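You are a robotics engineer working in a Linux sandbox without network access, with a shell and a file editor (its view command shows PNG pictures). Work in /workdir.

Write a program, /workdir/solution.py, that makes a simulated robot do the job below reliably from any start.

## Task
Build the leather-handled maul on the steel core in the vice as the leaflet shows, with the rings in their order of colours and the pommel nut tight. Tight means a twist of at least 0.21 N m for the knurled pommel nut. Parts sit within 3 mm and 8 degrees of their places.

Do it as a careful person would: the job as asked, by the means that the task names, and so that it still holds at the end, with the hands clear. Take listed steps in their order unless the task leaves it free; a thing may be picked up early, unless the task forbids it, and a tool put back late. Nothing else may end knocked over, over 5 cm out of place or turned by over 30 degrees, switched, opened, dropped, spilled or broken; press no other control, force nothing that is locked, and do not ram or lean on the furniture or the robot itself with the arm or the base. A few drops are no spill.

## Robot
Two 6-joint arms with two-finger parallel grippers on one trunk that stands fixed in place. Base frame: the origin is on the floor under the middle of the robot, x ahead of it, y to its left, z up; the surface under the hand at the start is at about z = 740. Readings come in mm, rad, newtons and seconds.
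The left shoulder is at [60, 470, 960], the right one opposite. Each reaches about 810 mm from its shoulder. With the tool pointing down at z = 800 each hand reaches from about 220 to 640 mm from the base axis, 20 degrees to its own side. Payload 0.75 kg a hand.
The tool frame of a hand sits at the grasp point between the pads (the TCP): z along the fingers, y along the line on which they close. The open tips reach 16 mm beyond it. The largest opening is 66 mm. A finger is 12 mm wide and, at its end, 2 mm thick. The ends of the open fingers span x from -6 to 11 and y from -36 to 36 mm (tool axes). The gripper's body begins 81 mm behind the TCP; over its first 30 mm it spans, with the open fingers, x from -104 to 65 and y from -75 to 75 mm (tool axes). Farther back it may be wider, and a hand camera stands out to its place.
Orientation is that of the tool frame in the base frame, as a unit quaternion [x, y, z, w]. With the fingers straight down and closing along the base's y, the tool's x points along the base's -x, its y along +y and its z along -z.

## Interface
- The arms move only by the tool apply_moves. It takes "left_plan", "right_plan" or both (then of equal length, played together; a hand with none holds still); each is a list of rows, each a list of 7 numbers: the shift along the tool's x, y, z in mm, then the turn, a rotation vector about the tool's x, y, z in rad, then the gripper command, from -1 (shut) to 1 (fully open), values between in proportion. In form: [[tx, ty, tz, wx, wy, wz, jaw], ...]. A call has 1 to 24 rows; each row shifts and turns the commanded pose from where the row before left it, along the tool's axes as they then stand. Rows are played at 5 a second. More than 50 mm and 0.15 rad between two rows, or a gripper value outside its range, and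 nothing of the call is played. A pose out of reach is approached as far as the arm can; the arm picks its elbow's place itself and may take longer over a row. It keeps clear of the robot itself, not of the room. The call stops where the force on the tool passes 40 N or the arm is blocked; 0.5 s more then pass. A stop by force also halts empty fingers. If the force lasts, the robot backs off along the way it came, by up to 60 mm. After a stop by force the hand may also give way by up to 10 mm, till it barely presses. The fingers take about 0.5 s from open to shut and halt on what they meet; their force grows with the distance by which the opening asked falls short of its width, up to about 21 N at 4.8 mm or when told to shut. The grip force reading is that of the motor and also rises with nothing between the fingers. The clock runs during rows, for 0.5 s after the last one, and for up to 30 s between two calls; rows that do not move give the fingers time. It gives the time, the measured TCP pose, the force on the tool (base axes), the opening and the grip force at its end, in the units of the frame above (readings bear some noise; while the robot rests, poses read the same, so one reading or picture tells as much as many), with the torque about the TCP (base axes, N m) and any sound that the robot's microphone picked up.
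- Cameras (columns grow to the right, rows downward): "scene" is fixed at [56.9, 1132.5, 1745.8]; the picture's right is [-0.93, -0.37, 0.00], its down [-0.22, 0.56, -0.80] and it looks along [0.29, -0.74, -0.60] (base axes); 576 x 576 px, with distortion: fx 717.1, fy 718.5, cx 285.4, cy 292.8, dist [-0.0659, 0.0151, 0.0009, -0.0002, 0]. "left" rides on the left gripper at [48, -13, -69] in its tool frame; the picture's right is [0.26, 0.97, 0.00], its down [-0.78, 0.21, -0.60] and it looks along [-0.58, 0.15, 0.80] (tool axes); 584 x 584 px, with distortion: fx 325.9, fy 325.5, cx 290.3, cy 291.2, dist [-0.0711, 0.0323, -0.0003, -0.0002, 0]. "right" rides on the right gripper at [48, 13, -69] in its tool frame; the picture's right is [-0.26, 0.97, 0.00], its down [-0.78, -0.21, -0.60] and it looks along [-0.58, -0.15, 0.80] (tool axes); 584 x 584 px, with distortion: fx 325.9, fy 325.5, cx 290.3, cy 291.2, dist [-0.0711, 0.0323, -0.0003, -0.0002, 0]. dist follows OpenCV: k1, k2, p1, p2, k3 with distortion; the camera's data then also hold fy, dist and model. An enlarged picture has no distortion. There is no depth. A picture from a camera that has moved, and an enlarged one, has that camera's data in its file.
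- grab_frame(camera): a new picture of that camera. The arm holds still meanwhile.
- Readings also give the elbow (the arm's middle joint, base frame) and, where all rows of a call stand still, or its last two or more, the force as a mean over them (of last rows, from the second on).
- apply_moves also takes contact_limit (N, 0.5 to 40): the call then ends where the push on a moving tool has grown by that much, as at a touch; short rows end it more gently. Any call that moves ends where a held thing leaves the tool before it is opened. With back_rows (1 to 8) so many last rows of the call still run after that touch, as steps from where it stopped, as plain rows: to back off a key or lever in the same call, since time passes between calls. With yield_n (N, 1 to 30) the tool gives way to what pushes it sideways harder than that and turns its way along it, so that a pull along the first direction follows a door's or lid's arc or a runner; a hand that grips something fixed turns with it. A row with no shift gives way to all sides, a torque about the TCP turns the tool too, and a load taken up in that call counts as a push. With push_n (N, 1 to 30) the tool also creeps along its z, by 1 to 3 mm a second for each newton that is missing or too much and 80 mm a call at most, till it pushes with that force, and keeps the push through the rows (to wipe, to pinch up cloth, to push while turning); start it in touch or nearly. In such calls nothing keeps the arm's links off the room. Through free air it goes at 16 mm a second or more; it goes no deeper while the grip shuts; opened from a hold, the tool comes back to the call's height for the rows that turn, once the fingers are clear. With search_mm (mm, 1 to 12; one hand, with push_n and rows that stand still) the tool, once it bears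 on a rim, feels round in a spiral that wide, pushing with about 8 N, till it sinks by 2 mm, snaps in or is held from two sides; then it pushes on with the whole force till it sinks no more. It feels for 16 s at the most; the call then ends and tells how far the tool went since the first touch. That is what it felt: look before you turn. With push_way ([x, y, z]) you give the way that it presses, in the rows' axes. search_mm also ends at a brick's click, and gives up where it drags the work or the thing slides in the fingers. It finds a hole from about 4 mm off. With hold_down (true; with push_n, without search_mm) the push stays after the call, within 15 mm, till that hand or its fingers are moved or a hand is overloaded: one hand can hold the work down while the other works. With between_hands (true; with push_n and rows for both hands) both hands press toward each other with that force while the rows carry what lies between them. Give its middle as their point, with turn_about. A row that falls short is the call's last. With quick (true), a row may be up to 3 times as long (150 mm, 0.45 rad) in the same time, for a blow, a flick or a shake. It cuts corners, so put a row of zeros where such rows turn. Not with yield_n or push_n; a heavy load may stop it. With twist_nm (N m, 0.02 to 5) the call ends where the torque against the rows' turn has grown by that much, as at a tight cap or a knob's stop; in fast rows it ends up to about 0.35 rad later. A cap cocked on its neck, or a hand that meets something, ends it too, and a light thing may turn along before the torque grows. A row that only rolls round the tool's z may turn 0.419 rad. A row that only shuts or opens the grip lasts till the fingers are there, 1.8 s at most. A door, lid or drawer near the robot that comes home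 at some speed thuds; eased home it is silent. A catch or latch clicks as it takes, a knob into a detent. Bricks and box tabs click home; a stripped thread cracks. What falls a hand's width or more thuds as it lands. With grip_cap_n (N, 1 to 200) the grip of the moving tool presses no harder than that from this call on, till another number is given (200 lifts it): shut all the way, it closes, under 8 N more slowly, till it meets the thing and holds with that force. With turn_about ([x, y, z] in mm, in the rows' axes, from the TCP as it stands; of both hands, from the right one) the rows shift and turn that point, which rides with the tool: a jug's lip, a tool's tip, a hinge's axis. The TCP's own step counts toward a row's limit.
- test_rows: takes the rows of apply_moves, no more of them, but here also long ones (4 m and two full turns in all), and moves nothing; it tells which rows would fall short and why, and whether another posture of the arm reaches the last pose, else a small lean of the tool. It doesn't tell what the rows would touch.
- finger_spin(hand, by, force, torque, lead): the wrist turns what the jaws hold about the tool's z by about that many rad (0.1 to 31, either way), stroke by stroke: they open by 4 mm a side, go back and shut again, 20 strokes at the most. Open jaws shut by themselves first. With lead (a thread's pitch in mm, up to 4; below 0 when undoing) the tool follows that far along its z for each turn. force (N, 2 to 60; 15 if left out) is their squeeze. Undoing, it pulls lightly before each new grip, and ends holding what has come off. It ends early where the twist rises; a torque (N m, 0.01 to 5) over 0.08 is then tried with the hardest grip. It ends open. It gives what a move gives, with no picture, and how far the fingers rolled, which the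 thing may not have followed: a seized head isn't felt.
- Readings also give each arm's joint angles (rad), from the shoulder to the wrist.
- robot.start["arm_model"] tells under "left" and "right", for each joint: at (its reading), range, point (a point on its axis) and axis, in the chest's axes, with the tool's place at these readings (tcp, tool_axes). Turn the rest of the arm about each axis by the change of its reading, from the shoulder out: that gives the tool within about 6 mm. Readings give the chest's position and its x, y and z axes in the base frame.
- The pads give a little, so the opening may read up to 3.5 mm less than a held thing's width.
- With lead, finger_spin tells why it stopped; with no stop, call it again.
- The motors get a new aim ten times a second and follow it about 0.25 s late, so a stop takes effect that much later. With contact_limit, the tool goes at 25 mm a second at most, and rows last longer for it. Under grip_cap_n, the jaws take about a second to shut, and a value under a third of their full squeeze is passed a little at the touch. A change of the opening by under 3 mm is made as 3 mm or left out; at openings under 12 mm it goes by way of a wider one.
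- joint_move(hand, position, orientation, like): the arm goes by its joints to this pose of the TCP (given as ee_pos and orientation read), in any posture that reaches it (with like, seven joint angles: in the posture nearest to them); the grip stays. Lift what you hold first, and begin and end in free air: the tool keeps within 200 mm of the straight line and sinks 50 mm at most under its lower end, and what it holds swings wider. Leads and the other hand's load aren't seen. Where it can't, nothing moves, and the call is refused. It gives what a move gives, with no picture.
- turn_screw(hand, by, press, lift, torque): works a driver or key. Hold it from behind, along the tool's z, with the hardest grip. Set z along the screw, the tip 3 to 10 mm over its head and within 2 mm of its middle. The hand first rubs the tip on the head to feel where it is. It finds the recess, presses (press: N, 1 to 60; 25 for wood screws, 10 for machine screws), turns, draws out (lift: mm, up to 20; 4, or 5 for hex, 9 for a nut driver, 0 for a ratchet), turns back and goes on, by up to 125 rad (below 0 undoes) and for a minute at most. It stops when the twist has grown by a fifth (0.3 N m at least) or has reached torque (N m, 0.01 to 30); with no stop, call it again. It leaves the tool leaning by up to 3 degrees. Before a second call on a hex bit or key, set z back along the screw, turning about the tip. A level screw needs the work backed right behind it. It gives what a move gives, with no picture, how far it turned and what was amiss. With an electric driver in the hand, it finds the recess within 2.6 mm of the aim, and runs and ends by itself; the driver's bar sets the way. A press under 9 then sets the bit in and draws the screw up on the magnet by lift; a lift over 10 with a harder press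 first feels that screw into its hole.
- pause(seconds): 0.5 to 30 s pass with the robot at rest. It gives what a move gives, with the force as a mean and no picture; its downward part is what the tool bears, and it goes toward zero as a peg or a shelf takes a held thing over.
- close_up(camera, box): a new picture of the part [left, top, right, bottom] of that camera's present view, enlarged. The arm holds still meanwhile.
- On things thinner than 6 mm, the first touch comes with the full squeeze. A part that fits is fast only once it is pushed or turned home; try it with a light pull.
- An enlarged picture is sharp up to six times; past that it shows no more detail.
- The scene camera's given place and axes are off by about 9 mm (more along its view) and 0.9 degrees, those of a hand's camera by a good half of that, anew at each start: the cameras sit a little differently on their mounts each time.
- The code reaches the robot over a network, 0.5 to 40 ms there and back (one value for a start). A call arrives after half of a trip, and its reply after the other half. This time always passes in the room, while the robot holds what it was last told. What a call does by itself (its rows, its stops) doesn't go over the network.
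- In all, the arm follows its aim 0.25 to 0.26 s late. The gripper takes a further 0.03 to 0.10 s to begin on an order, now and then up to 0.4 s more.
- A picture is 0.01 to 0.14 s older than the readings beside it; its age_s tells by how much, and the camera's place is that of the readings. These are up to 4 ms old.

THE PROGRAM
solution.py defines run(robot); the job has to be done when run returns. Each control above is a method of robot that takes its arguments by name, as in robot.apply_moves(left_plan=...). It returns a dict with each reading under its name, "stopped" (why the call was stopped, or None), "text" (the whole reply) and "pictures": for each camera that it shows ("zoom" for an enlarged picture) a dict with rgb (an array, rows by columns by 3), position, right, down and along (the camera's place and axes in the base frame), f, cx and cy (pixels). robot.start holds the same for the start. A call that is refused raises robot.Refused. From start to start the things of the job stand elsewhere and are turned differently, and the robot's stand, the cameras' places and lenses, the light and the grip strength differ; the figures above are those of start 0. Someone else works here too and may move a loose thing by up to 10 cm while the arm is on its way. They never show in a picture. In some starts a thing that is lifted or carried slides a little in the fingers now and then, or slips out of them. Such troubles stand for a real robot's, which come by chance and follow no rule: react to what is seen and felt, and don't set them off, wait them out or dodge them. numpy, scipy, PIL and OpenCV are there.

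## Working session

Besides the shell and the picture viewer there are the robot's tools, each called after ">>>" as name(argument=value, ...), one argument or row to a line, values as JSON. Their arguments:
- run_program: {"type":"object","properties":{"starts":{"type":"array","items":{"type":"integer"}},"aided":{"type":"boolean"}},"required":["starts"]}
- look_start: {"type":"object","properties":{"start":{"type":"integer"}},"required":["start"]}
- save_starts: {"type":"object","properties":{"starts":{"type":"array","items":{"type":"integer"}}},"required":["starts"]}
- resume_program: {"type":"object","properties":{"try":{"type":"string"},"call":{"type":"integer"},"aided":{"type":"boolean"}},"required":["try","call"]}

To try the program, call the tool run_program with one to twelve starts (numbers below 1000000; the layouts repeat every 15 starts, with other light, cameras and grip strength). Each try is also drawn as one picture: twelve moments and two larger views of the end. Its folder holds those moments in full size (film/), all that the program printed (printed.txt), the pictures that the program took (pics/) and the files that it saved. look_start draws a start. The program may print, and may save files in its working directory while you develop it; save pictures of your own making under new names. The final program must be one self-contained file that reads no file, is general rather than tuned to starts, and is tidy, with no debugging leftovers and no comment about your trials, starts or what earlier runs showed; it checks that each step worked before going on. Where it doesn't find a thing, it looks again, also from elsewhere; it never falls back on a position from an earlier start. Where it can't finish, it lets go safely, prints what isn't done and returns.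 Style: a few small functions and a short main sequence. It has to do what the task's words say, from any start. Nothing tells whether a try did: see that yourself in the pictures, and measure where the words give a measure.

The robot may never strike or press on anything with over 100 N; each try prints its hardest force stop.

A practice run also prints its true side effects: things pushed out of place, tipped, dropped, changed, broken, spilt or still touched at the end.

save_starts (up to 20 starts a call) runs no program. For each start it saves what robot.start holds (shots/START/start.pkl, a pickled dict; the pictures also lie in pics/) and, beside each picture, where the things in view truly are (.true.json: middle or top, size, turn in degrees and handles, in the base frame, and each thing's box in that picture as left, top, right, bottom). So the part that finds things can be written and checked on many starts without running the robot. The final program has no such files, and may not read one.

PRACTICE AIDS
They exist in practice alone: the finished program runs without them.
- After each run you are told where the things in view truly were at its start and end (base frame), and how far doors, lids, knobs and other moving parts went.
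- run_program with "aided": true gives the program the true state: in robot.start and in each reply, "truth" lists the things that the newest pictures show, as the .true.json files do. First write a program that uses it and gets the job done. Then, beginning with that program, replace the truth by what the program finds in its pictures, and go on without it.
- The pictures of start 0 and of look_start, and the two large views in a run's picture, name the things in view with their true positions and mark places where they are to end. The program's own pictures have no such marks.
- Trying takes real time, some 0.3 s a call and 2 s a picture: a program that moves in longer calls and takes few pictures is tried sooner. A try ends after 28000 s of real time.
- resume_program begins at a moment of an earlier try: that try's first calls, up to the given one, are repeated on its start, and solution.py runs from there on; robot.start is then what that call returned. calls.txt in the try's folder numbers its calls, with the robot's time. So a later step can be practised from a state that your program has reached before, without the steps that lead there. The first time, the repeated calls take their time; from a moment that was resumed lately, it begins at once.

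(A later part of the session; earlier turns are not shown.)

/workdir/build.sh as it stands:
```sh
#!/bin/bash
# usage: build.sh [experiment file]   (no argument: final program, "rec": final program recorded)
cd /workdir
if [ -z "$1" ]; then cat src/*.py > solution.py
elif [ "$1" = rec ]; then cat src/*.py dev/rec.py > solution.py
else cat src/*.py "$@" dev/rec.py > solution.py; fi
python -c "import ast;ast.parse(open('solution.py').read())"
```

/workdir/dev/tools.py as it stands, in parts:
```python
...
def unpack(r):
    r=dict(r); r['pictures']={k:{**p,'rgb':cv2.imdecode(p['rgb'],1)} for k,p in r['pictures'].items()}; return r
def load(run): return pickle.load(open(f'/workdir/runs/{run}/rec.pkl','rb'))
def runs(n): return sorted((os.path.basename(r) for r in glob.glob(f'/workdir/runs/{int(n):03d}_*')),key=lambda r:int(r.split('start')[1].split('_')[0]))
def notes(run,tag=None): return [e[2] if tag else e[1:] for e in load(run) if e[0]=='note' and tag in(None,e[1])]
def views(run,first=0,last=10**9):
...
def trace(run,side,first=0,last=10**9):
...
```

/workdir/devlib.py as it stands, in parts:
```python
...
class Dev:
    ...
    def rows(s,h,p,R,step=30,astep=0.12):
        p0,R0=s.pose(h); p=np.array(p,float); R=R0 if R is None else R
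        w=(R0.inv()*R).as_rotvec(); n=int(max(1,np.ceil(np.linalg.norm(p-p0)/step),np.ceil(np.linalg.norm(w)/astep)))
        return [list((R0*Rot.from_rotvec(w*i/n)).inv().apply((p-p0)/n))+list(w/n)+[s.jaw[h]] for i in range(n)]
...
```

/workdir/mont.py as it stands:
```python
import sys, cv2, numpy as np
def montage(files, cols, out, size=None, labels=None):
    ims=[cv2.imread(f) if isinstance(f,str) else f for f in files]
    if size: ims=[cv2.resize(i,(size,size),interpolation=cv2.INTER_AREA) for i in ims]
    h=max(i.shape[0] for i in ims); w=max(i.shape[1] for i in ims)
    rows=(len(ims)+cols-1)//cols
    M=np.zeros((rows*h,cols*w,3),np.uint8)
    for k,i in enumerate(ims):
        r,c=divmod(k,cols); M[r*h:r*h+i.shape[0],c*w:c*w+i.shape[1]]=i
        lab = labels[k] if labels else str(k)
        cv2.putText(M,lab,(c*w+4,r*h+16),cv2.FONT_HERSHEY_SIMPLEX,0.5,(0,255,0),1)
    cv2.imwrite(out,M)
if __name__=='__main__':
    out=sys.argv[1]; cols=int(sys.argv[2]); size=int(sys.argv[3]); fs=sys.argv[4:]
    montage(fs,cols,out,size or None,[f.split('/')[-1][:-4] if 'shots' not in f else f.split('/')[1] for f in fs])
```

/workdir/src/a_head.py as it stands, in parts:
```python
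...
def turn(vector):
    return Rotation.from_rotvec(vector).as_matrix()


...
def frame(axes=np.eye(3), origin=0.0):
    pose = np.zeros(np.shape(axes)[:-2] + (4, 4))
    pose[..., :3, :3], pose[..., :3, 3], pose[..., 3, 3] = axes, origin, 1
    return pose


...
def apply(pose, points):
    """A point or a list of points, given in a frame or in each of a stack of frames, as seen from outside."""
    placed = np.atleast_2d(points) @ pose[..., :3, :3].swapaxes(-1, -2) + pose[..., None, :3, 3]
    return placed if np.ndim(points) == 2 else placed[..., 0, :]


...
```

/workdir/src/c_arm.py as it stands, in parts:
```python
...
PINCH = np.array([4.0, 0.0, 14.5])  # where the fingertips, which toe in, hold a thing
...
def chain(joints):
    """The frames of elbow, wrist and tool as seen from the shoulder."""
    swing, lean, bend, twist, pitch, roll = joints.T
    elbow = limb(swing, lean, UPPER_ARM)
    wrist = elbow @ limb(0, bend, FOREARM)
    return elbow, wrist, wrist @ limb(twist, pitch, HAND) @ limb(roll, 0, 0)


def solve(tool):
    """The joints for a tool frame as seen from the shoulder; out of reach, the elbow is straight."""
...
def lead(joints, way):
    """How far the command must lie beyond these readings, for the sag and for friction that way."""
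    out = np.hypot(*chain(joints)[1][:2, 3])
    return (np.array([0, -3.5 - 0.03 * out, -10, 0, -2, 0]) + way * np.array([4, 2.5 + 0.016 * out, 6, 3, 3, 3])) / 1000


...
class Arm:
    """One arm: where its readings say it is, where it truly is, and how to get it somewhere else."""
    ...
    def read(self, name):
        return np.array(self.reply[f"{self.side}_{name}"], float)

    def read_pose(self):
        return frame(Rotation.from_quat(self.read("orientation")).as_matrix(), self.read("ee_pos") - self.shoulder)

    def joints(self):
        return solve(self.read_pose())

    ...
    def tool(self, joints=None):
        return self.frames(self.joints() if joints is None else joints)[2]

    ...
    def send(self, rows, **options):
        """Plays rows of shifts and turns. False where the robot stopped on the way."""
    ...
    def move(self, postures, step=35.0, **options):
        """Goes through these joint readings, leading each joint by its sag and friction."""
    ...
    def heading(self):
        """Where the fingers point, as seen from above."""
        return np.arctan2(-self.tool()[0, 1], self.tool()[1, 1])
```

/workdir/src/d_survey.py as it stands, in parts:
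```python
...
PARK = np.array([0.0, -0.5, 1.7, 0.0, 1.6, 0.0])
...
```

```bash
cd /workdir; cat dev/rec.py base.py tplan.py
```

```text
# ---- development only: record every call
import pickle
class Rec:
    def __init__(s,robot):
        s._r=robot; s.Refused=robot.Refused; s.start=robot.start; s.log=[('start',{},s._pack(robot.start))]; s.n=0; s.truth=robot.start.get('truth')
    def _pack(s,r):
        r=dict(r)
        r['pictures']={k:{**p,'rgb':cv2.imencode('.png',np.ascontiguousarray(p['rgb']))[1]} for k,p in (r.get('pictures') or {}).items()}
        return r
    def __getattr__(s,name):
        def f(**k):
            r=getattr(s._r,name)(**k); s.n+=1; s.log.append((name,k,s._pack(r))); s.truth=r.get('truth',s.truth); return r
        return f
    def note(s,tag,data): s.log.append(('note',tag,data))
    def save(s): pickle.dump(s.log,open('rec.pkl','wb'))
_run=run
def run(robot):
    global REC
    REC=Rec(robot)
    try: _run(REC)
    finally: REC.save()
def f(x): return np.round(np.array(x,float),1).tolist()
def restore(robot,run):
    st=pickle.load(open(f'/workdir/runs/{run}/rec.pkl','rb'))[0][2]; now=robot.start; robot.log[0]=('start',{},st); robot.log.append(('pause',{},robot._pack(now)))
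    robot.start=st; arms=[Arm(robot,s) for s in('left','right')]; c=pickle.load(open(f'/workdir/runs/{run}/cal.pkl','rb')); pickle.dump(c,open('cal.pkl','wb'))
    for a,e in zip(arms,c[0]): a.errors=e; a.reply=now
    return arms,[Part(*p) for p in c[1]],c[2]
import sys
def dev(tag,*data):
    job=sys._getframe(1).f_locals.get('self')
    if 'REC' not in globals(): return
    REC.note(tag,(REC.n,)+data)
    if tag=='trouble':
        REC.pause(seconds=3); REC.grab_frame(camera='scene'); REC.note('truth',(REC.n,REC.truth))
    if isinstance(job,Job) and tag in('sight','trouble','seat'):
        st=([a.errors.copy() for a in job.arms],[(p.kind,p.foot) for p in job.loose],job.tip,[(p.kind,p.foot) for p in job.stack]); REC.note('state',(REC.n,st)); pickle.dump(st,open('cal.pkl','wb'))
import sys,pickle,glob,os,time
for _f in sorted(glob.glob('/workdir/src/*.py')): exec(compile(open(_f).read(),_f,'exec'))
np.set_printoptions(suppress=True,precision=2,linewidth=170)
exec(open('/workdir/dev/tools.py').read())
from base import *
def dev(*a): pass
C=pickle.load(open('cores.pkl','rb'))
for s in range(15):
    t0=time.time(); J=Job(R0); J.tip=np.array([465,C[s][1]+8,989.]); J.loose=[Part(kind(t),np.r_[t['centre'][:2],BENCH]) for t in things(s)]; out=[]
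    for k in LEAFLET:
        ch=[(pl,p) for p in J.loose if p.kind==k for pl in J.plans(p,p.foot,J.way_onto_core)]
        if ch: pl,p=min(ch,key=lambda c:c[0].cost); out.append('%.1f%s%d'%(pl.cost,pl.arm.side[0],round(np.degrees(np.arcsin(abs(pl.grasp[0,2]))))))
        else:
            p=next(p for p in J.loose if p.kind==k); ok=None
            for spot in J.free_spots(p):
                if any(pl.cost<4 for pl in J.plans(p,spot,J.way_onto_core)) and J.plans(p,p.foot,lambda *h:J.way_onto_bench(*h,spot)): ok=spot; break
            out.append(('relay' if ok is not None else 'NONE')+str(p.foot[:2].astype(int)))
        J.loose.remove(p); J.stack.append(Part(k,J.seat()))
    print(s,*out,'%.0fs'%(time.time()-t0))
```

```bash
cd /workdir; cat dev/tools.py; ./build.sh rec; ls runs | tail -3; df -h . | tail -1; du -sh runs
```

```text
from mont import montage
from cores import things
class R0: start=pickle.load(open('/workdir/shots/0/start.pkl','rb'))
def unpack(r):
    r=dict(r); r['pictures']={k:{**p,'rgb':cv2.imdecode(p['rgb'],1)} for k,p in r['pictures'].items()}; return r
def load(run): return pickle.load(open(f'/workdir/runs/{run}/rec.pkl','rb'))
def runs(n): return sorted((os.path.basename(r) for r in glob.glob(f'/workdir/runs/{int(n):03d}_*')),key=lambda r:int(r.split('start')[1].split('_')[0]))
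def notes(run,tag=None): return [e[2] if tag else e[1:] for e in load(run) if e[0]=='note' and tag in(None,e[1])]
def views(run,first=0,last=10**9):
    L=[e for e in load(run) if e[0]!='note']
    class R:
        start=unpack(L[0][2])
        def grab_frame(**k): return unpack(cur)
        close_up=grab_frame
    arms={s:Arm(R,s) for s in('left','right')}; V=[]
    for i,(n,k,cur) in enumerate(L):
        if 'clock' in cur:
            for a in arms.values(): a.reply=cur
        if n in('grab_frame','close_up') and k['camera']!='scene' and first<=i<=last:
            v=arms[k['camera']].look(k.get('box')); v.call=i; v.truth=cur.get('truth'); v.reply=arms[k['camera']].reply; V.append(v)
    return list(arms.values()),V
def calibrated(run,**k):
    A,V=views(run,**k); E,P=pickle.load(open(f'/workdir/runs/{run}/cal.pkl','rb'))[:2]
    for a,e in zip(A,E): a.errors=e
    for v in V: v.locate()
    return A,V,[Part(*p) for p in P]
def kind(t):
    n=t['name']; s=int(t['size'][0])
    if 'handle' in n: return {29:'brown',32:'black',34:'teal',35:'red'}[s]+' ring'
    return {'washer':'washer','head':'head','ferrule':'ferrule','ring':'butt ring','nut':'nut'}.get(n.split()[-1])
def align(P,Q):
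    a,b=P.mean(0),Q.mean(0); z=((P-a)@[1,1j]).conj()@((Q-b)@[1,1j]); r=z/abs(z)
    f=lambda X:(lambda w:np.c_[w.real,w.imag]+b)(((np.atleast_2d(X)-a)@[1,1j])*r)
    return f,np.degrees(np.angle(r)),b-a
def bgr(v): return np.ascontiguousarray(v.rgb[...,::-1].astype(np.uint8))
def crop(v,P,half,size=200,pts=None):
    u=v.pixels(P); k=size/(2*half); M=np.array([[k,0,size/2-k*u[0]],[0,k,size/2-k*u[1]]]); im=cv2.warpAffine(bgr(v),M,(size,size),flags=cv2.INTER_CUBIC if k>1 else cv2.INTER_LINEAR)
    if pts is not None:
        for w in (v.pixels(pts)-u)*k+size/2: cv2.circle(im,(int(w[0]*16),int(w[1]*16)),10,(0,255,0),-1,cv2.LINE_AA,4)
    return im
def trace(run,side,first=0,last=10**9):
    L=[e for e in load(run) if e[0]!='note']
    class R: start=unpack(L[0][2])
    a=Arm(R,side); c0=a.joints()+lead(a.joints(),0); T=chain(c0)[2]; q0=a.joints()
    for i,(n,k,r) in enumerate(L):
        if n=='apply_moves' and side+'_plan' in k:
            for row in k[side+'_plan']: T=T@frame(turn(row[3:6]),row[:3])
            a.reply=r; q=a.joints(); c=solve(T)
            if r['stopped']: T=a.read_pose()
            if first<=i<=last: print(i,len(k[side+'_plan']),'dc',((c-c0)*1e3).round().astype(int),'dq',((q-q0)*1e3).round().astype(int),'lag',((c-q)*1e3).round().astype(int),'F',a.read('ft_force').round())
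            c0,q0=c,q
    print(q)
029_start4
030_start4
031_start4
/dev/vda        252G  3.1G   79G   4% /
1.5G	runs
```

>>> run_program(
  starts=[0],
  aided=true,
)

```text
start 0: the program ran to its end; ended at 1441 s after 596 calls; force stops 0; side effects: none; picture: runs/032_start0/film.png
truly, at the start (base frame, mm): wide brass washer middle [306.0, 114.0, 744.0], turned -59.0 degrees; maul head middle [439.0, 413.0, 775.0], turned -57.0 degrees; tapered brass ferrule middle [582.0, -34.0, 748.0], turned -111.0 degrees; leather handle ring middle [398.0, -26.0, 747.0], turned 73.0 degrees; leather handle ring middle [331.0, -34.0, 747.0], turned 64.0 degrees; leather handle ring middle [639.0, 68.0, 747.0], turned -12.0 degrees; leather handle ring middle [486.0, 289.0, 747.0], turned -86.0 degrees; leather handle ring middle [625.0, 275.0, 747.0], turned -153.0 degrees; leather handle ring middle [374.0, 268.0, 747.0], turned 91.0 degrees; leather handle ring middle [496.0, -56.0, 747.0], turned -60.0 degrees; steel butt ring middle [384.0, 61.0, 745.0], turned 169.0 degrees; knurled pommel nut middle [547.0, 134.0, 751.0], turned -38.0 degrees
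truly, at the end (base frame, mm): wide brass washer middle [465.0, 120.0, 778.0], turned 11.0 degrees; maul head middle [465.0, 120.0, 818.0], turned -24.0 degrees; tapered brass ferrule middle [465.0, 120.0, 861.0], turned -133.0 degrees; leather handle ring middle [465.0, 120.0, 959.0], turned 98.0 degrees; leather handle ring middle [465.0, 120.0, 890.0], turned 88.0 degrees; leather handle ring middle [465.0, 120.0, 904.0], turned -21.0 degrees; leather handle ring middle [465.0, 120.0, 918.0], turned -54.0 degrees; leather handle ring middle [465.0, 120.0, 931.0], turned -173.0 degrees; leather handle ring middle [465.0, 120.0, 945.0], turned 117.0 degrees; leather handle ring middle [465.0, 120.0, 876.0], turned -122.0 degrees; steel butt ring middle [465.0, 120.0, 971.0], turned 154.0 degrees; knurled pommel nut middle [465.0, 120.0, 996.0], turned -162.0 degrees; dog collar middle [440.0, -512.0, 755.0], turned -90.0 degrees
Trouble: the washer did not come up
Trouble: no teal ring is in sight
Trouble: no teal ring is in sight
Trouble: the fingers did not close on the nut
Trouble: no nut is in sight
Trouble: no nut is in sight
Trouble: no nut is in sight
Trouble: no nut is in sight
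Stopped: no nut is in sight. Not done: nut.
```

```bash
cd /workdir; cat > show.py <<'E'
from base import *
def fmt(x):
    if isinstance(x,(str,bool,np.bool_)) or x is None: return str(x)
    if isinstance(x,np.ndarray): return str(np.round(x,1).tolist()).replace(' ','')
    return '%.1f'%x
for r in runs(sys.argv[1]):
    if len(sys.argv)>2 and sys.argv[2]!='-' and not r.endswith('start'+sys.argv[2]): continue
    a,b=(int(sys.argv[3]),int(sys.argv[4])) if len(sys.argv)>3 else (0,10**9)
    print('==',r); line=''
    for tag,d in notes(r):
        if tag in('state','truth') or not a<=d[0]<=b: continue
        if tag=='sight': print(line); line='#%d'%d[0]
        line+=' |'+tag+(' #%d'%d[0] if tag=='trouble' else '')+' '+' '.join(fmt(x) for x in d[1:])
    print(line)
E
python show.py 32
```

```text
== 032_start0

#52 |sight washer [2.1,-2.0] 7.4 2.7 |pick l -50.0 [-0.2,0.0,0.4] -2.0 |trouble #58 
#92 |sight washer [0.5,-0.1] 9.0 2.8 |pick l -50.0 [1.2,0.0,0.3] -2.0 |grasp [-0.3,0.0,-1.4] -0.2 16.1 |at [0.3,0.5,3.9] |in [-1.4,-1.0,-67.7] |grasp [0.2,0.1,-0.1] 1.5 11.8 |end 0.5  |seat [-2.2,-0.9,-0.3] 10.7
#113 |sight head [1.4,1.3] 10.8 2.4 |pick l -50.0 [-1.3,0.0,0.0] -0.8 |grasp [-0.3,0.1,-2.7] 1.8 8.1 |at [1.0,0.2,4.7] |in [17.4,0.7,-3.9] |more 14.2 |more 23.1 |grasp [-8.2,0.2,1.3] 8.4 7.3 |end -1.5  |seat [-0.8,-0.7,-1.0] 9.8
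#143 |sight ferrule [0.5,1.3] 7.3 3.0 |pick r -50.0 [0.9,0.0,-0.5] -0.7 |grasp [0.9,-0.4,-0.5] -0.5 10.2 |at [0.6,-0.5,3.9] |in [-1.0,-0.8,-52.1] |grasp [1.0,-0.3,-0.2] -0.1 8.2 |end -0.8  |seat [-0.3,-0.0,-0.6] 8.5
#167 |sight brown ring [-1.9,0.8] 9.2 3.3 |pick l -40.0 [0.5,0.0,-0.5] -0.9 |grasp [1.0,-0.0,-1.5] 0.2 11.9 |at [-0.7,-0.6,4.0] |in [-0.3,-0.8,-15.4] |more 69.7 |grasp [0.0,0.1,-0.1] 1.3 9.0 |end -0.1  |seat [-1.3,2.0,0.3] 8.2
#197 |sight black ring [-1.5,0.9] 8.0 2.4 |pick l -20.0 [2.2,0.0,-0.6] -1.2 |grasp [2.6,0.3,-1.6] -0.1 15.1 |at [-0.5,-0.4,4.1] |in [0.2,-1.0,-64.3] |grasp [-0.4,-0.0,0.1] 1.0 11.3 |end -2.3  |seat [-0.1,-0.3,-1.6] 10.3
#217 |sight teal ring [-0.5,-0.2] 11.3 3.0 |pick l -50.0 [0.4,0.0,-1.7] -0.9 |grasp [1.0,0.2,-0.8] -0.6 13.8 |at [-0.1,0.5,2.8] |in [-0.7,-0.2,-15.2] |more 78.7 |grasp [0.3,0.3,0.0] 2.5 9.0 |end -0.5  |seat [-0.7,0.2,-0.2] 10.6
#246 |sight red ring [0.2,0.9] 9.3 2.7 |pick l -20.0 [-1.4,0.0,-0.1] -1.9 |grasp [0.4,0.4,-1.5] 0.3 14.6 |at [-0.4,0.3,3.6] |in [0.2,-0.8,-58.9] |grasp [0.2,-0.0,-0.2] 0.0 10.9 |end -1.9  |seat [-0.3,-0.7,-1.3] 9.9 |trouble #271  |trouble #298 
#327 |sight teal ring [-0.8,-0.1] 11.3 2.9 |pick l -20.0 [3.3,0.0,1.8] -2.1 |grasp [0.8,0.4,-1.5] 0.3 14.9 |at [0.0,-2.3,5.3] |in [-0.0,-0.4,-65.5] |grasp [-0.2,-0.1,0.1] 0.4 9.9 |end -0.5  |seat [-0.3,0.3,-0.8] 10.8
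#357 |sight black ring [0.1,0.7] 9.3 2.5 |pick l -30.0 [-1.0,0.0,0.5] -1.2 |grasp [0.8,0.5,-1.3] 0.0 15.1 |at [0.1,-0.3,4.5] |in [4.3,-3.4,-8.0] |more 9.4 |more 9.6 |more 10.3 |more 10.2 |grasp [-2.8,0.3,-0.4] 24.9 9.0 |room -1.4 2.0 |grasp [-0.8,0.1,0.5] -2.5 10.9 |at [0.1,0.3,2.7] |in [0.8,-2.1,-50.9] |grasp [-0.3,-0.2,0.8] -3.3 7.7 |end 0.3  |seat [-1.1,2.4,0.6] 8.0
#396 |sight brown ring [-0.9,0.8] 8.4 3.2 |pick l -20.0 [0.4,0.0,0.8] -1.3 |grasp [1.6,0.5,-1.2] 0.3 13.6 |at [-0.9,-0.8,4.3] |in [0.1,-1.4,-37.7] |grasp [-1.0,0.0,0.3] 2.7 9.3 |end 0.4  |seat [-0.7,0.1,-1.3] 9.1
#418 |sight butt ring [-1.0,0.3] 12.3 2.7 |pick l -20.0 [0.2,0.0,-0.4] -1.0 |grasp [1.8,0.4,-1.3] -1.1 15.2 |at [0.9,0.1,4.7] |in [-0.8,-0.1,-24.1] |grasp [1.1,0.3,-0.4] -1.9 11.8 |end -1.7  |seat [-1.1,-0.2,-0.7] 13.8
#439 |sight nut [-0.0,0.0] 5.4 2.4 |pick l -30.0 [3.7,0.0,1.5] -0.7 |grasp [0.2,0.1,-1.0] 0.3 9.3 |at [-1.3,2.8,2.5] |in [9.3,1.6,-3.3] |pull 0.3 [9.0,-8.6,-4.2] |turn 2.0 False 984.9 |turn 1.9 False 984.4 |trouble #487  |trouble #516  |trouble #542  |trouble #568  |trouble #594 
```

View /workdir/runs/032_start0/film.png

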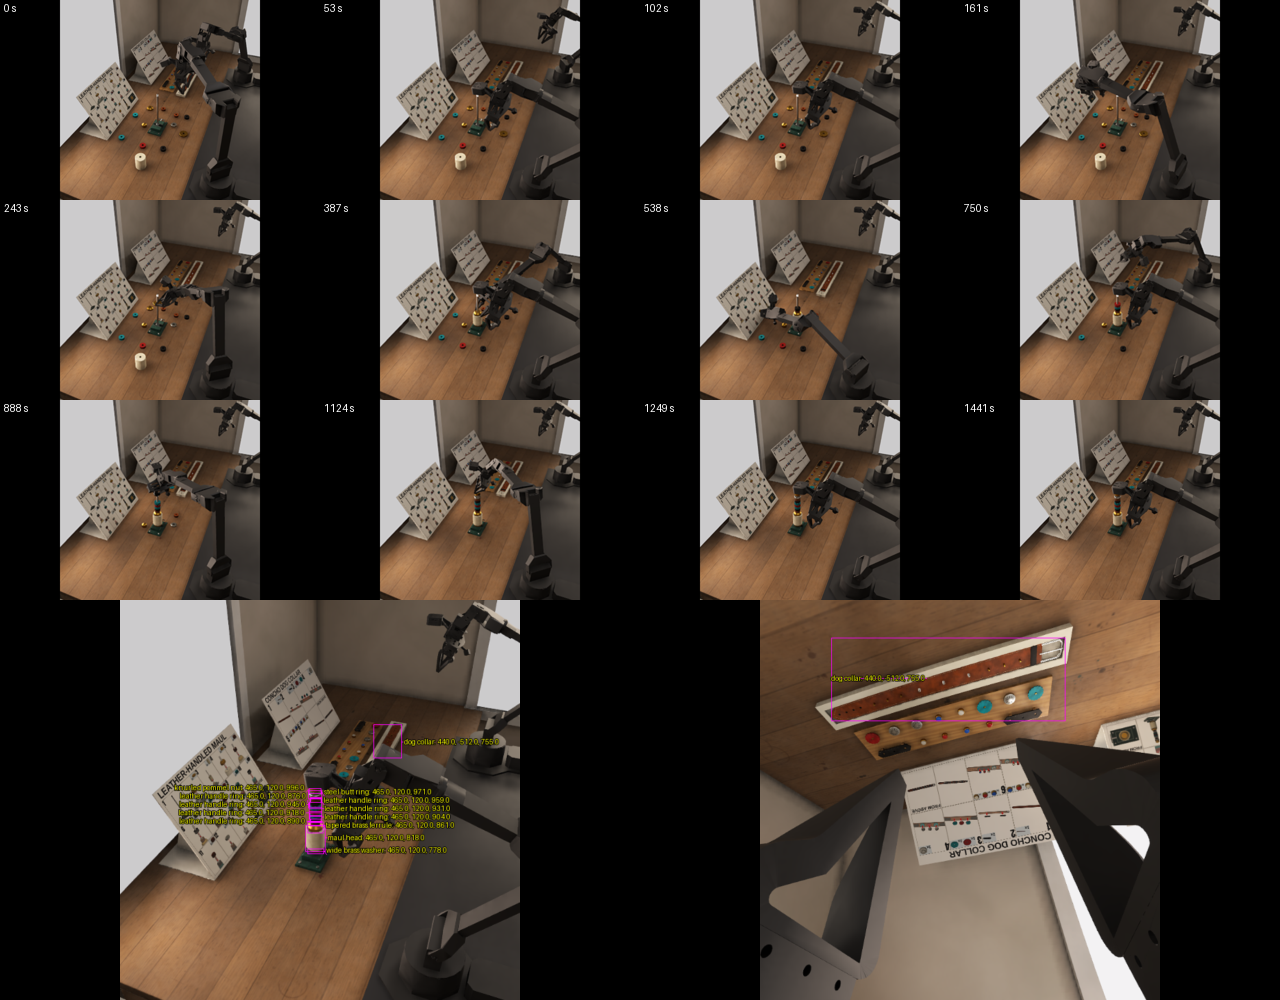

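```bash
cd /workdir; cat > calls.py <<'E'
from base import *
r=runs(sys.argv[1]); r=r[0] if sys.argv[2]=='-' else [x for x in r if x.endswith('start'+sys.argv[2])][0]; a,b=int(sys.argv[3]),int(sys.argv[4])
LL=load(r); L=[e for e in LL if e[0]!='note']; S=[e[2] for e in LL if e[0]=='note' and e[1]=='state']
class R: start=unpack(L[0][2])
A={s:Arm(R,s) for s in('left','right')}
for i,(n,k,rep) in enumerate(L):
    if not a<=i<=b: continue
    st=([s for s in S if s[0]<=i] or S)[-1 if any(s[0]<=i for s in S) else 0][1]
    if n!='apply_moves': print(i,n,k); continue
    side='left' if 'left_plan' in k else 'right'; arm=A[side]; arm.reply=rep; arm.errors=st[0][side=='right']; rows=np.array(k[side+'_plan'])
    print(i,side[0],len(rows),'j%.2f'%rows[-1,6],{x:y for x,y in k.items() if x in('search_mm','twist_nm')} or '','t%.0f'%rep['clock'],'pinch',np.round(apply(arm.tool(),PINCH),1),'h%.0f'%np.degrees(arm.heading()),'F',arm.read('ft_force').round(),'M',arm.read('moment').round(2),'gap %.1f g%.0f'%(arm.read('finger_gap'),arm.read('grip_force')),rep['stopped'] or '',rep.get('sound') or '')
print('tip',st[2])
E
python calls.py 32 - 50 61; python calls.py 32 - 445 490; python - <<'E'
import sys; sys.path.insert(0,'/workdir')
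from base import *
for n,t in notes('032_start0','truth')[:1]:
    print(n,[(x['name'],x['centre'],x.get('tilt')) for x in t if 'washer' in x['name']])
L=[e for e in load('032_start0') if e[0]!='note']
print(L[58][2]['text'])
E
```

```text
50 l 24 j0.82  t108 pinch [319.2 145.1 929. ] h-82 F [ 0. -0.  2.] M [-0.01  0.03 -0.02] gap 60.0 g0  
51 l 10 j0.82  t110 pinch [293.6 152.7 805.9] h-79 F [1. 0. 1.] M [-0.04  0.04  0.01] gap 60.0 g0  
52 close_up {'camera': 'left', 'box': [211, 3, 442, 234]}
53 l 8 j0.82  t114 pinch [302.6 118.6 750. ] h-79 F [-1.  2.  3.] M [0.09 0.04 0.01] gap 60.0 g0  
54 l 4 j0.82  t115 pinch [302.5 117.9 745.6] h-80 F [-2.  2.  3.] M [0.09 0.04 0.03] gap 60.0 g0  
55 l 4 j0.82  t116 pinch [304.6 118.4 746.3] h-79 F [-0. -1.  1.] M [-0.05  0.   -0.01] gap 60.0 g0  
56 l 4 j0.82  t118 pinch [304.2 119.2 745.7] h-79 F [ 1. -1.  1.] M [-0.04 -0.01 -0.01] gap 60.0 g0  
57 l 3 j-1.00  t119 pinch [304.2 119.4 745.6] h-79 F [-0.  0.  4.] M [ 0.05 -0.04 -0.05] gap 46.0 g21  
58 l 4 j-1.00  t121 pinch [303.  120.6 758.2] h-79 F [ 0.  1. -1.] M [-0.04  0.02 -0.05] gap 0.0 g11 stopped in row 4 (left hand): the held thing left the tool; the commanded pose is now the measured one 
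59 pause {'seconds': 3}
60 grab_frame {'camera': 'scene'}
61 l 3 j0.82  t126 pinch [302.8 120.7 758.2] h-79 F [-0. -0.  1.] M [0.07 0.01 0.  ] gap 60.0 g0  
tip [462.98 128.07 988.91]
445 l 4 j0.27  t1076 pinch [545.8 145.4 753.1] h-106 F [-1.  0.  1.] M [ 0.01  0.02 -0.03] gap 42.2 g0  
446 l 4 j0.27  t1077 pinch [545.6 144.4 750.8] h-105 F [ 1. -0.  1.] M [ 0.02  0.   -0.01] gap 42.2 g0  
447 l 4 j0.27  t1078 pinch [542.9 144.7 750.3] h-107 F [-5.  3.  1.] M [-0.04 -0.04  0.02] gap 42.2 g0  
448 l 4 j0.27  t1080 pinch [543.9 143.3 747.1] h-106 F [ 6. -3. -2.] M [0.08 0.03 0.01] gap 42.2 g0  
449 l 4 j0.27  t1081 pinch [541.3 143.6 748.8] h-106 F [ 3. -2. -2.] M [ 0.02 -0.07  0.05] gap 42.2 g0  
450 l 4 j0.27  t1082 pinch [545.9 142.2 752.1] h-106 F [ 6. -3. -3.] M [-0.01  0.04 -0.02] gap 42.2 g0  
451 l 4 j0.27  t1084 pinch [543.8 142.1 753.2] h-106 F [-3.  2.  1.] M [ 0.03  0.01 -0.02] gap 42.2 g0  
452 l 3 j-1.00  t1085 pinch [543.6 141.6 753.2] h-106 F [-4.  2.  3.] M [-0.06  0.02  0.  ] gap 29.3 g21  
453 l 5 j-1.00  t1086 pinch [542.  145.  758.7] h-106 F [ 5. -2. -3.] M [-0.07 -0.04  0.  ] gap 29.3 g21  
454 l 8 j-1.00  t1088 pinch [550.  167.4 822.5] h-106 F [ 1. -0. -3.] M [-0.05 -0.01 -0.01] gap 29.3 g21  
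455 l 24 j-1.00  t1094 pinch [ 473.3  137.1 1042.9] h-0 F [ 5. -4.  2.] M [0.03 0.07 0.01] gap 29.3 g21  
456 l 7 j-1.00  t1096 pinch [ 465.   126.8 1030.1] h15 F [ 4. -6. -0.] M [ 0.02  0.   -0.02] gap 29.3 g21  
457 close_up {'camera': 'left', 'box': [186, 100, 442, 355]}
458 l 6 j-1.00  t1098 pinch [ 464.8  128.6 1010. ] h15 F [ 0. -1. -0.] M [ 0.01  0.05 -0.03] gap 29.3 g21  
459 l 4 j-1.00  t1100 pinch [ 464.   129.8 1005.3] h15 F [-1.  2. -2.] M [ 0.   -0.04 -0.02] gap 29.3 g21  
460 l 4 j-1.00  t1101 pinch [ 464.5  129.7 1007.2] h15 F [-4.  4. -3.] M [-0.04  0.03  0.01] gap 29.3 g21  
461 l 4 j-1.00  t1102 pinch [ 466.3  127.6 1008. ] h15 F [-3.  4. -2.] M [-0.02 -0.01  0.01] gap 29.3 g21  
462 l 4 j-1.00  t1103 pinch [ 466.7  127.2 1007.8] h15 F [ 3. -4. -0.] M [0.01 0.02 0.02] gap 29.3 g21  
463 l 4 j-1.00  t1105 pinch [ 465.3  128.8 1004.3] h15 F [ 4. -5.  0.] M [0.03 0.06 0.03] gap 29.3 g21  
464 l 4 j-1.00  t1106 pinch [ 464.   131.1 1005.5] h15 F [ 0. -0. -3.] M [ 0.01 -0.04  0.01] gap 29.3 g21  
465 l 3 j-1.00 {'search_mm': 4} t1124 pinch [473.7 130.2 999.8] h17 F [16. -7.  5.] M [ 0.15 -0.02  0.  ] gap 26.2 g21  
466 l 23 j-1.00 {'twist_nm': 0.26} t1129 pinch [460.9 115.2 999.5] h-94 F [ 8. -4.  6.] M [-0.07 -0.37  0.05] gap 26.2 g21  
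467 l 4 j-1.00  t1131 pinch [460.6 115.5 999.8] h-94 F [ 9. -9. -4.] M [-0.27 -0.26 -0.09] gap 26.2 g20  
468 l 4 j-1.00  t1132 pinch [461.  115.1 999.5] h-94 F [10. -4. 11.] M [-0.04 -0.28  0.  ] gap 26.2 g21  
469 l 3 j0.45  t1133 pinch [461.  115.1 999.9] h-94 F [-0. -0. -0.] M [ 0.02 -0.04  0.07] gap 48.3 g0  
470 l 20 j0.45  t1138 pinch [459.  128.  980.7] h15 F [-3.  4. -1.] M [-0.02 -0.05 -0.03] gap 48.3 g0  
471 l 4 j0.45  t1139 pinch [471.4 128.8 997. ] h16 F [-3.  4. -2.] M [-0.03 -0.07 -0.02] gap 48.3 g0  
472 l 3 j-1.00  t1140 pinch [471.6 129.9 996.8] h16 F [-4.  4.  1.] M [ 0.1  -0.01 -0.01] gap 28.5 g21  
473 l 21 j-1.00 {'twist_nm': 0.26} t1145 pinch [460.9 118.1 996.1] h-96 F [-10.   2.   1.] M [ 0.   -0.18  0.14] gap 28.5 g21  
474 l 3 j0.45  t1146 pinch [471.2 128.3 996.2] h-95 F [-6.  2. -1.] M [-0.04  0.01 -0.04] gap 47.9 g2  
475 l 19 j0.45  t1151 pinch [475.  131.2 997.1] h16 F [-3.  3. -1.] M [0.02 0.01 0.02] gap 47.5 g0  
476 l 4 j0.45  t1152 pinch [472.2 130.6 997.1] h16 F [ 2. -1. -1.] M [ 0.    0.04 -0.03] gap 47.5 g0  
477 l 3 j-1.00  t1154 pinch [472.5 130.3 997.2] h16 F [ 2. -4.  1.] M [0.   0.03 0.03] gap 27.7 g21  
478 l 21 j-1.00 {'twist_nm': 0.26} t1158 pinch [461.  116.5 996.9] h-96 F [-8. -0.  0.] M [-0.04 -0.03  0.11] gap 27.0 g20  
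479 l 3 j0.45  t1160 pinch [471.3 127.5 996.8] h-95 F [-4.  2. -0.] M [-0.06  0.03  0.02] gap 48.6 g1  
480 l 19 j0.45  t1164 pinch [473.3 130.4 994.5] h16 F [-4.  4. -2.] M [-0.05  0.01 -0.01] gap 47.9 g0  
481 l 4 j0.45  t1165 pinch [473.7 130.1 998.4] h16 F [-2.  2. -2.] M [ 0.02 -0.05 -0.03] gap 47.9 g0  
482 l 4 j0.45  t1166 pinch [474.2 129.5 994.5] h15 F [ 4. -4.  1.] M [0.02 0.03 0.  ] gap 47.9 g0  
483 l 4 j0.45  t1168 pinch [470.6 129.5 995.2] h16 F [-0.  1. -2.] M [-0.06 -0.03 -0.04] gap 47.9 g0  
484 l 4 j0.45  t1169 pinch [473.6 128.9 995.1] h15 F [ 4. -4.  0.] M [0.04 0.08 0.04] gap 47.9 g0  
485 l 4 j0.45  t1170 pinch [471.8 131.4 996.4] h16 F [-0.  1. -2.] M [-0.05  0.04 -0.03] gap 47.9 g0  
486 l 4 j0.45  t1172 pinch [474.7 127.8 999.5] h16 F [ 0. -1. -1.] M [ 0.03  0.06 -0.04] gap 47.9 g0  
487 l 3 j-1.00  t1173 pinch [ 480.9  133.3 1003. ] h16 F [3. 0. 1.] M [ 0.06 -0.02 -0.04] gap 0.0 g15  
488 pause {'seconds': 3}
489 grab_frame {'camera': 'scene'}
490 l 3 j0.27  t1178 pinch [ 476.4  128.6 1003. ] h16 F [ 0.  0. -1.] M [ 0.01 -0.06 -0.07] gap 41.8 g0  
tip [463.15 127.91 988.85]
60 [('wide brass washer', [305.0, 114.0, 744.0], 0)]
clock: 120.8
left_ee_pos: [290.0, 131.6, 763.2]
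left_orientation: [0.59, 0.707, -0.253, 0.295]
left_ft_force: [0.2, 1.0, -1.4]
left_mean force: [1.13, -1.73, -3.49]
left_moment: [-0.04, 0.02, -0.05]
left_finger_gap: 0.0
left_grip_force: 11.1
left_joint angles: [0.763, 0.522, 0.0, 2.335, 2.265, 0.59, -2.824]
left_elbow: [204.9, 330.9, 1190.1]
right_ee_pos: [259.4, -469.6, 1152.5]
right_orientation: [-0.005, 0.984, 0.004, 0.178]
right_ft_force: [0.6, -0.5, 0.6]
right_mean force: [0.16, -0.48, -0.42]
right_moment: [-0.02, 0.01, 0.0]
right_finger_gap: 66.1
right_grip_force: 0.1
right_joint angles: [-0.01, -0.703, 0.0, 1.89, 0.012, 1.597, -0.017]
right_elbow: [-89.0, -468.0, 1226.8]
left joints allow a turn about the tool's z of: [0.175, -3.84]
chest position: [0.1, 0.2, 960.0]
chest axes: [[1.0, 0.0, 0.0], [0.0, 1.0, 0.0], [0.0, 0.0, 1.0]]
stopped in row 4 (left hand): the held thing left the tool; the commanded pose is now the measured one
```

```bash
cd /workdir; python - <<'E'
from base import *
trace('032_start0','left',442,451); trace('032_start0','left',458,465); trace('032_start0','left',480,486)
E
```

```text
442 4 dc [  0 -22 -10   1 -15  -3] dq [  0  -1   1   4 -14   2] lag [ 10 -56 -41  26  79 -40] F [ 5. -2. -2.]
443 4 dc [ 2 -3 -1  0  1  0] dq [ 0 -1 -1  3  4 -3] lag [ 12 -58 -42  23  75 -37] F [ 0.  0. -1.]
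444 4 dc [10 -2 -2  0  1 -1] dq [ 1 -3  2 -2 -7  4] lag [ 21 -57 -46  25  83 -41] F [ 1. -1. -2.]
445 4 dc [  1  28  10  -7 -11   7] dq [ 5  6 -1 -8 -3  7] lag [ 17 -35 -34  27  76 -41] F [-1.  0.  1.]
446 4 dc [-12   4   3  -1  -1   1] dq [ -2   0   8  -4 -14   0] lag [  6 -31 -40  31  88 -40] F [ 1. -0.  1.]
447 4 dc [ -3   7 -24  11  19   1] dq [ -3   8 -18  14  27  -1] lag [  7 -32 -46  27  81 -38] F [-5.  3.  1.]
448 4 dc [  0 -23  15 -12 -19  -3] dq [ -1   2   8  -9 -21   0] lag [  7 -57 -39  25  82 -42] F [ 6. -3. -2.]
449 4 dc [ 1 -4 -2  0 13  0] dq [ 0 -3  1 -2 14 -1] lag [  8 -59 -42  26  81 -41] F [ 3. -2. -2.]
450 4 dc [  0  -2  -1   1 -14  -1] dq [ -1  -8   3   1 -20   0] lag [  9 -53 -46  26  87 -41] F [ 6. -3. -3.]
451 4 dc [ 2 25 -9 -1 15  2] dq [ 0  3 -8 -1 19  2] lag [ 11 -31 -46  26  82 -41] F [-3.  2.  1.]
[ 0.03 -0.5   1.69 -0.01  1.61  0.04]
458 6 dc [ 10   8  95   2 -66 -26] dq [  3  -1  66   1 -54 -18] lag [  27   18 -126  -24   95   81] F [ 0. -1. -0.]
459 4 dc [ 0  4  4  0 -1  0] dq [ 0 -1 17  3 -9 -7] lag [  27   22 -138  -27  104   87] F [-1.  2. -2.]
460 4 dc [  0   9 -32   0  14   1] dq [  1   4 -14  -2  12   1] lag [  26   27 -157  -24  106   87] F [-4.  4. -3.]
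461 4 dc [  0   1   0  -1 -12   0] dq [ -1   6 -10   4  -1  -4] lag [  27   22 -146  -29   95   91] F [-3.  4. -2.]
462 4 dc [  0 -24  21  -1  -5   1] dq [ 0  0  0 -1 -3  2] lag [  27   -2 -125  -29   94   90] F [ 3. -4. -0.]
463 4 dc [ 0 -6 11  0  0  0] dq [ 1 -4 17 -1 -8  2] lag [  27   -3 -132  -27  101   88] F [ 4. -5.  0.]
464 4 dc [  0   3 -25   0  14   1] dq [ 0  0 -5  1 17 -3] lag [  27    0 -153  -28   98   91] F [ 0. -0. -3.]
465 3 dc [0 0 0 0 0 0] dq [ -2  -1  40  54 -68 -76] lag [  29    1 -193  -82  166  168] F [16. -7.  5.]
[ 0.03 -0.5   1.69 -0.01  1.61  0.04]
480 19 dc [ -316   -84   146   831  -124 -2058] dq [ -326     7    -8   916     9 -2391] lag [  72  105 -381  -64  275  237] F [-4.  4. -2.]
481 4 dc [  1  -8 -28  -3  10   4] dq [  0   0 -12   0   9   0] lag [  74   98 -398  -67  276  241] F [-2.  2. -2.]
482 4 dc [  0 -13  42  -1 -21  -3] dq [  0  -2  17   3 -21  -1] lag [  74   86 -373  -72  275  240] F [ 4. -4.  1.]
483 4 dc [  0  13 -42 -11  31  -1] dq [  0   1 -10 -17  21  -2] lag [  74   98 -405  -66  285  240] F [-0.  1. -2.]
484 4 dc [  0  -9  29  11 -23   2] dq [  0  -1   8  14 -19   1] lag [  75   91 -383  -68  282  242] F [ 4. -4.  0.]
485 4 dc [  0  12 -38   2  25   3] dq [ 0  0 -6 -1 20  0] lag [  75  102 -416  -65  287  244] F [-0.  1. -2.]
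486 4 dc [  0   0   0  -4 -14   0] dq [  0   0  -8   0 -14   0] lag [  75  102 -408  -69  287  244] F [ 0. -1. -1.]
[ 0.03 -0.5   1.69 -0.01  1.61  0.04]
```

```bash
cd /workdir; cat > tset.py <<'E'
from base import *
def data(run):
    L=[e for e in load(run) if e[0]!='note']
    class R: start=unpack(L[0][2])
    A={s:Arm(R,s) for s in('left','right')}; out=[]
    for i,(n,k,r) in enumerate(L):
        if n!='apply_moves': continue
        s='left' if 'left_plan' in k else 'right'; a=A[s]; q0=a.joints(); c0=q0+lead(q0,0); T=chain(c0)[2]
        for row in k[s+'_plan']: T=T@frame(turn(row[3:6]),row[:3])
        a.reply=r; q=a.joints(); out.append((i,s,len(k[s+'_plan']),(solve(T)-c0)*1e3,(q-q0)*1e3,q,np.array(r[s+'_joint angles']),len(k)>1))
    return out
if __name__=='__main__':
  D=data('032_start0')
  for d in D:
    if 440<=d[0]<=451 or 458<=d[0]<=464 or 480<=d[0]<=486: print(d[0],d[2],d[3].round().astype(int),d[4].round().astype(int),d[5],d[6])
E
python tset.py
```

```text
440 8 [ -39  121   -5  -27 -120   33] [ -40  123    2  -28 -126   30] [-0.44  1.2   0.79 -0.56  1.07  1.65] [ 0.45  1.01  0.    0.98  0.56  1.07 -1.65]
441 4 [ 0 -2 17  0 13  0] [ 0  3  3 -2 20  2] [-0.44  1.21  0.79 -0.57  1.09  1.65] [ 0.45  1.01  0.    0.98  0.56  1.09 -1.65]
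442 4 [  0 -27   1   0 -20   0] [  0  -1   1   4 -14   2] [-0.45  1.21  0.79 -0.56  1.07  1.65] [ 0.45  1.01  0.    0.99  0.56  1.07 -1.65]
443 4 [ 2 -3  0  0  0  0] [ 0 -1 -1  3  4 -3] [-0.45  1.21  0.79 -0.56  1.08  1.65] [ 0.45  1.01  0.    0.99  0.56  1.07 -1.65]
444 4 [10 -3  0  0  0  0] [ 1 -3  2 -2 -7  4] [-0.44  1.2   0.79 -0.56  1.07  1.65] [ 0.45  1.01  0.    0.99  0.56  1.07 -1.65]
445 4 [ 1 35 -2 -6 -5  5] [ 5  6 -1 -8 -3  7] [-0.44  1.21  0.79 -0.57  1.07  1.66] [ 0.44  1.01  0.    0.99  0.57  1.07 -1.66]
446 4 [-12   6   0   0   0   0] [ -2   0   8  -4 -14   0] [-0.44  1.21  0.8  -0.57  1.05  1.66] [ 0.44  1.02  0.    0.99  0.57  1.06 -1.66]
447 4 [ -3   5 -22  12  18   0] [ -3   8 -18  14  27  -1] [-0.44  1.22  0.78 -0.56  1.08  1.66] [ 0.45  1.02  0.    0.97  0.56  1.08 -1.66]
448 4 [  0 -25  20 -14 -21   0] [ -1   2   8  -9 -21   0] [-0.44  1.22  0.79 -0.57  1.06  1.66] [ 0.45  1.02  0.    0.98  0.57  1.06 -1.66]
449 4 [ 1 -5  0  0 12  0] [ 0 -3  1 -2 14 -1] [-0.44  1.22  0.79 -0.57  1.07  1.66] [ 0.45  1.02  0.    0.99  0.57  1.07 -1.66]
450 4 [  0  -2   0   0 -15   0] [ -1  -8   3   1 -20   0] [-0.45  1.21  0.79 -0.57  1.05  1.66] [ 0.45  1.01  0.    0.99  0.57  1.05 -1.66]
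451 4 [  2  28 -16   0  18   0] [ 0  3 -8 -1 19  2] [-0.44  1.21  0.79 -0.57  1.07  1.66] [ 0.45  1.02  0.    0.98  0.57  1.07 -1.66]
458 6 [ 11  23  69   3 -57 -23] [  3  -1  66   1 -54 -18] [-0.91  0.61  1.    0.5   1.26 -1.23] [ 0.91  0.41  0.    1.2  -0.5   1.26  1.23]
459 4 [0 5 2 0 0 0] [ 0 -1 17  3 -9 -7] [-0.91  0.61  1.02  0.5   1.25 -1.24] [ 0.91  0.41  0.    1.21 -0.5   1.25  1.24]
460 4 [  0   6 -27   0  12   0] [  1   4 -14  -2  12   1] [-0.91  0.61  1.    0.5   1.26 -1.24] [ 0.91  0.41  0.    1.2  -0.5   1.26  1.24]
461 4 [  0   1   0   0 -12   0] [ -1   6 -10   4  -1  -4] [-0.91  0.62  0.99  0.51  1.26 -1.24] [ 0.91  0.42  0.    1.19 -0.5   1.26  1.24]
462 4 [  0 -25  21   0  -4   0] [ 0  0  0 -1 -3  2] [-0.91  0.62  0.99  0.51  1.25 -1.24] [ 0.91  0.42  0.    1.19 -0.5   1.25  1.24]
463 4 [ 0 -5 10  0  0  0] [ 1 -4 17 -1 -8  2] [-0.91  0.61  1.01  0.5   1.25 -1.24] [ 0.91  0.42  0.    1.21 -0.5   1.25  1.24]
464 4 [  0   0 -20   0  12   0] [ 0  0 -5  1 17 -3] [-0.91  0.61  1.01  0.51  1.26 -1.24] [ 0.91  0.41  0.    1.2  -0.5   1.26  1.24]
480 19 [ -336     8   -13   919    15 -2396] [ -326     7    -8   916     9 -2391] [-0.88  0.65  0.98  0.47  1.26 -1.22] [ 0.88  0.45  0.    1.17 -0.47  1.26  1.22]
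481 4 [  0 -23  -2   0   0   0] [  0   0 -12   0   9   0] [-0.88  0.65  0.96  0.47  1.27 -1.22] [ 0.88  0.45  0.    1.16 -0.47  1.26  1.22]
482 4 [  0  -2  21   0 -13   0] [  0  -2  17   3 -21  -1] [-0.88  0.65  0.98  0.47  1.24 -1.22] [ 0.88  0.45  0.    1.18 -0.47  1.25  1.22]
483 4 [  0   0 -20 -15  20   0] [  0   1 -10 -17  21  -2] [-0.88  0.65  0.97  0.45  1.27 -1.22] [ 0.88  0.45  0.    1.17 -0.45  1.26  1.22]
484 4 [  0   0  14  14 -14   0] [  0  -1   8  14 -19   1] [-0.88  0.64  0.98  0.47  1.25 -1.22] [ 0.88  0.45  0.    1.18 -0.47  1.25  1.22]
485 4 [  0   0 -18   0  17   0] [ 0  0 -6 -1 20  0] [-0.88  0.64  0.97  0.47  1.27 -1.22] [ 0.88  0.45  0.    1.17 -0.47  1.27  1.22]
486 4 [  0   0   0   0 -15   0] [  0   0  -8   0 -14   0] [-0.88  0.64  0.97  0.47  1.25 -1.22] [ 0.88  0.45  0.    1.16 -0.47  1.25  1.22]
```

```bash
cd /workdir; python - <<'E'
from tset import *
L=[e for e in load('032_start0') if e[0]!='note']
print(L[52][2].keys()); print(L[52][2]['text'][:300])
D=data('032_start0')
# zero-command calls
for d in D:
    if abs(d[3]).max()<0.01 and not d[7]: print(d[0],d[2],d[4].round().astype(int),end=' | ')
print()
# pose change between move end and picture
A,V=views('032_start0')
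for v in V[:45:2]:
    a=v.arm; a.reply=v.reply; p=L[v.call][2]['pictures']; p=p.get('zoom') or p[a.side]
    cam=a.read_pose()@a.mount
    print(v.call,np.round(np.array(p['position'])-a.shoulder-cam[:3,3],1),((v.joints-a.joints())*1e3).round().astype(int))
E
```

```text
dict_keys(['stopped', 'text', '2.41 times; it has an f, cx and cy of its own', 'truth', 'pictures'])
2.41 times; it has an f, cx and cy of its own
16 2 [ 1  0  1 -2 -1  1] | 39 2 [-1 -1  3  2 -2 -1] | 49 3 [-16  -3 -10   9   0 -12] | 57 3 [-1  0  1 -3 -1  3] | 61 3 [ 0  0  1 -6  4  5] | 89 3 [ 1 -3  7  3  0 -5] | 95 3 [ 0  0 -2  8  0 -5] | 107 3 [  0  -1  -1 -19  -2  10] | 110 3 [0 0 1 0 0 0] | 120 3 [ 0 -1  1 -6 -2  1] | 136 3 [  1  -1   2  13   9 -11] | 141 3 [ 10  -3   5 -10   2  10] | 146 3 [ 0  3 -5  4  3  4] | 159 3 [ 0  7 12 10 -5 -2] | 163 3 [ 2 -4  3 -1  3  4] | 164 3 [ 7 -3  7  0  5  5] | 177 3 [ 0 -1  2 -1 -5 -1] | 190 3 [5 4 0 4 0 2] | 193 3 [ 0  0  1  1  1 -1] | 196 1 [ 0  0  1  0 -1  0] | 203 3 [ 0  1 -2  2 -8 -1] | 212 3 [  2  10   4 -10 -10   7] | 215 3 [-1 -2  1  7 -1 -4] | 229 3 [  1   3   0 -18  -1  15] | 241 3 [7 9 2 6 1 2] | 244 3 [ 0 -1  2 -3 -1  4] | 254 3 [ 0  0 -2 10  3 -6] | 263 4 [ 0 -1  0  0  0  0] | 264 4 [0 0 1 0 0 0] | 269 3 [ 1 17  8 -3 -3  3] | 325 3 [ 6 -2  5 -1  1  0] | 337 3 [ 0 -1  0  5  3  1] | 352 3 [ 0  0 -2  5  2 -1] | 355 3 [  2  -3  -2 -13  -2   7] | 365 3 [-1 -1  2 -3 -4 -3] | 391 3 [-1 -1  0  2  0 -3] | 394 3 [  0   0  -1  13   5 -18] | 404 3 [-1  0 -3 -3  4 -3] | 413 3 [-1 -1  0  6  5 -1] | 416 3 [ 1 -1  0 -1 -4  2] | 425 3 [ 1 -1  2  0 -7  0] | 434 3 [-10  -1   0 -10  12   2] | 437 3 [ 0 -2 -1 -2  2 -1] | 452 3 [ 0  1 -2 -1  2  0] | 469 3 [ 0 -2  2 -2 -2  3] | 472 3 [ 3 -1  1 -5  1  3] | 474 3 [24  1 -3  6 -4  2] | 477 3 [ 0 -1  2  1 -4  1] | 479 3 [26 -2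  4  4 -8  6] | 487 3 [12 -2 -4 10 -1 -1] | 490 3 [ -9  -1  -1 -10   1   1] | 
4 [0.9 1.4 0.3] [ 4  0  0 -4  0  6]
8 [1.2 0.9 0.6] [ 1  0 -1 -2  0  2]
12 [ 0.7  0.6 -0. ] [ 0  0 -1 -1  1  1]
17 [0.8 1.3 0.2] [ 0  0  0  0  0 -1]
22 [1.4 1.  0.5] [ 0  1 -2  1  2  0]
27 [ 0.6  0.3 -0.2] [0 0 0 0 0 3]
31 [ 0.4  0.4 -0.4] [ 1  1 -2 -2  2  3]
35 [ 0.3  0.9 -0.7] [ 0 -1  1  0 -1  1]
40 [ 0.3  0.2 -0.5] [ 0  1 -1  0  1  3]
45 [ 0.7  0.5 -0. ] [ 0  0 -1 -1  0  3]
52 [1.3 1.  0.7] [ 0 -1 -1  4 -2 -3]
68 [0.8 0.9 0.2] [0 0 0 1 0 0]
73 [0.9 1.2 0.1] [ 0  2 -3  0  2  0]
78 [ 0.5 -0.  -0.1] [ 1  0  0 -1  0  3]
82 [ 0.1  1.1 -0.7] [ 0  1 -2 -1  2  0]
87 [ 0.6  0.5 -0.1] [ 0  1 -1 -1  1  3]
100 [0.9 1.4 0.3] [ 0  0  0 -1 -1  2]
109 [0.8 0.8 0.2] [ 0  0  0  1  1 -1]
125 [0.7 1.3 0.5] [ 1  0  0 -4 -1  4]
138 [0.6 1.3 0.6] [ 1 -1  1  0 -3  1]
150 [ 1.1  0.  -0.1] [-1  2 -4  2  3  0]
161 [ 0.8  0.2 -0.2] [ 0  0 -1 -3  2  5]
181 [0.8 0.7 0.6] [ 0  0  1  0 -1  0]
```

```bash
cd /workdir; cat > dev/e_rest.py <<'E'
def run(robot):
    a=Arm(robot,'left'); a.move([PARK])
    def watch(tag,goal):
        out=[]
        for i in range(7):
            out.append(str(((a.joints()-goal)*1e3).round().astype(int).tolist()).replace(' ',''))
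            a.send(np.zeros((1,6)))
        print(tag,*out)
    g=np.array([-0.2,0.61,1.0,0.5,1.26,-1.23]); a.move([g]); watch('big',g)
    for d in ([0,0,-0.06,0,0.06,0],[0,0,0.02,0,-0.02,0],[0,0,-0.01,0,0.01,0],[0,0.01,0,0,0,0],[0,-0.01,0,0,0,0],[0,0,0,0,-0.01,0],[0,0,0,0,0.01,0],[0.01,0,0,0,0,0],[0,0,0,0.01,0,0],[0,0,0,-0.01,0,0]):
        g=a.joints()+d; a.move([g]); watch(str(d).replace(' ',''),g)
E
./build.sh dev/e_rest.py
```

```text
(no output)
```

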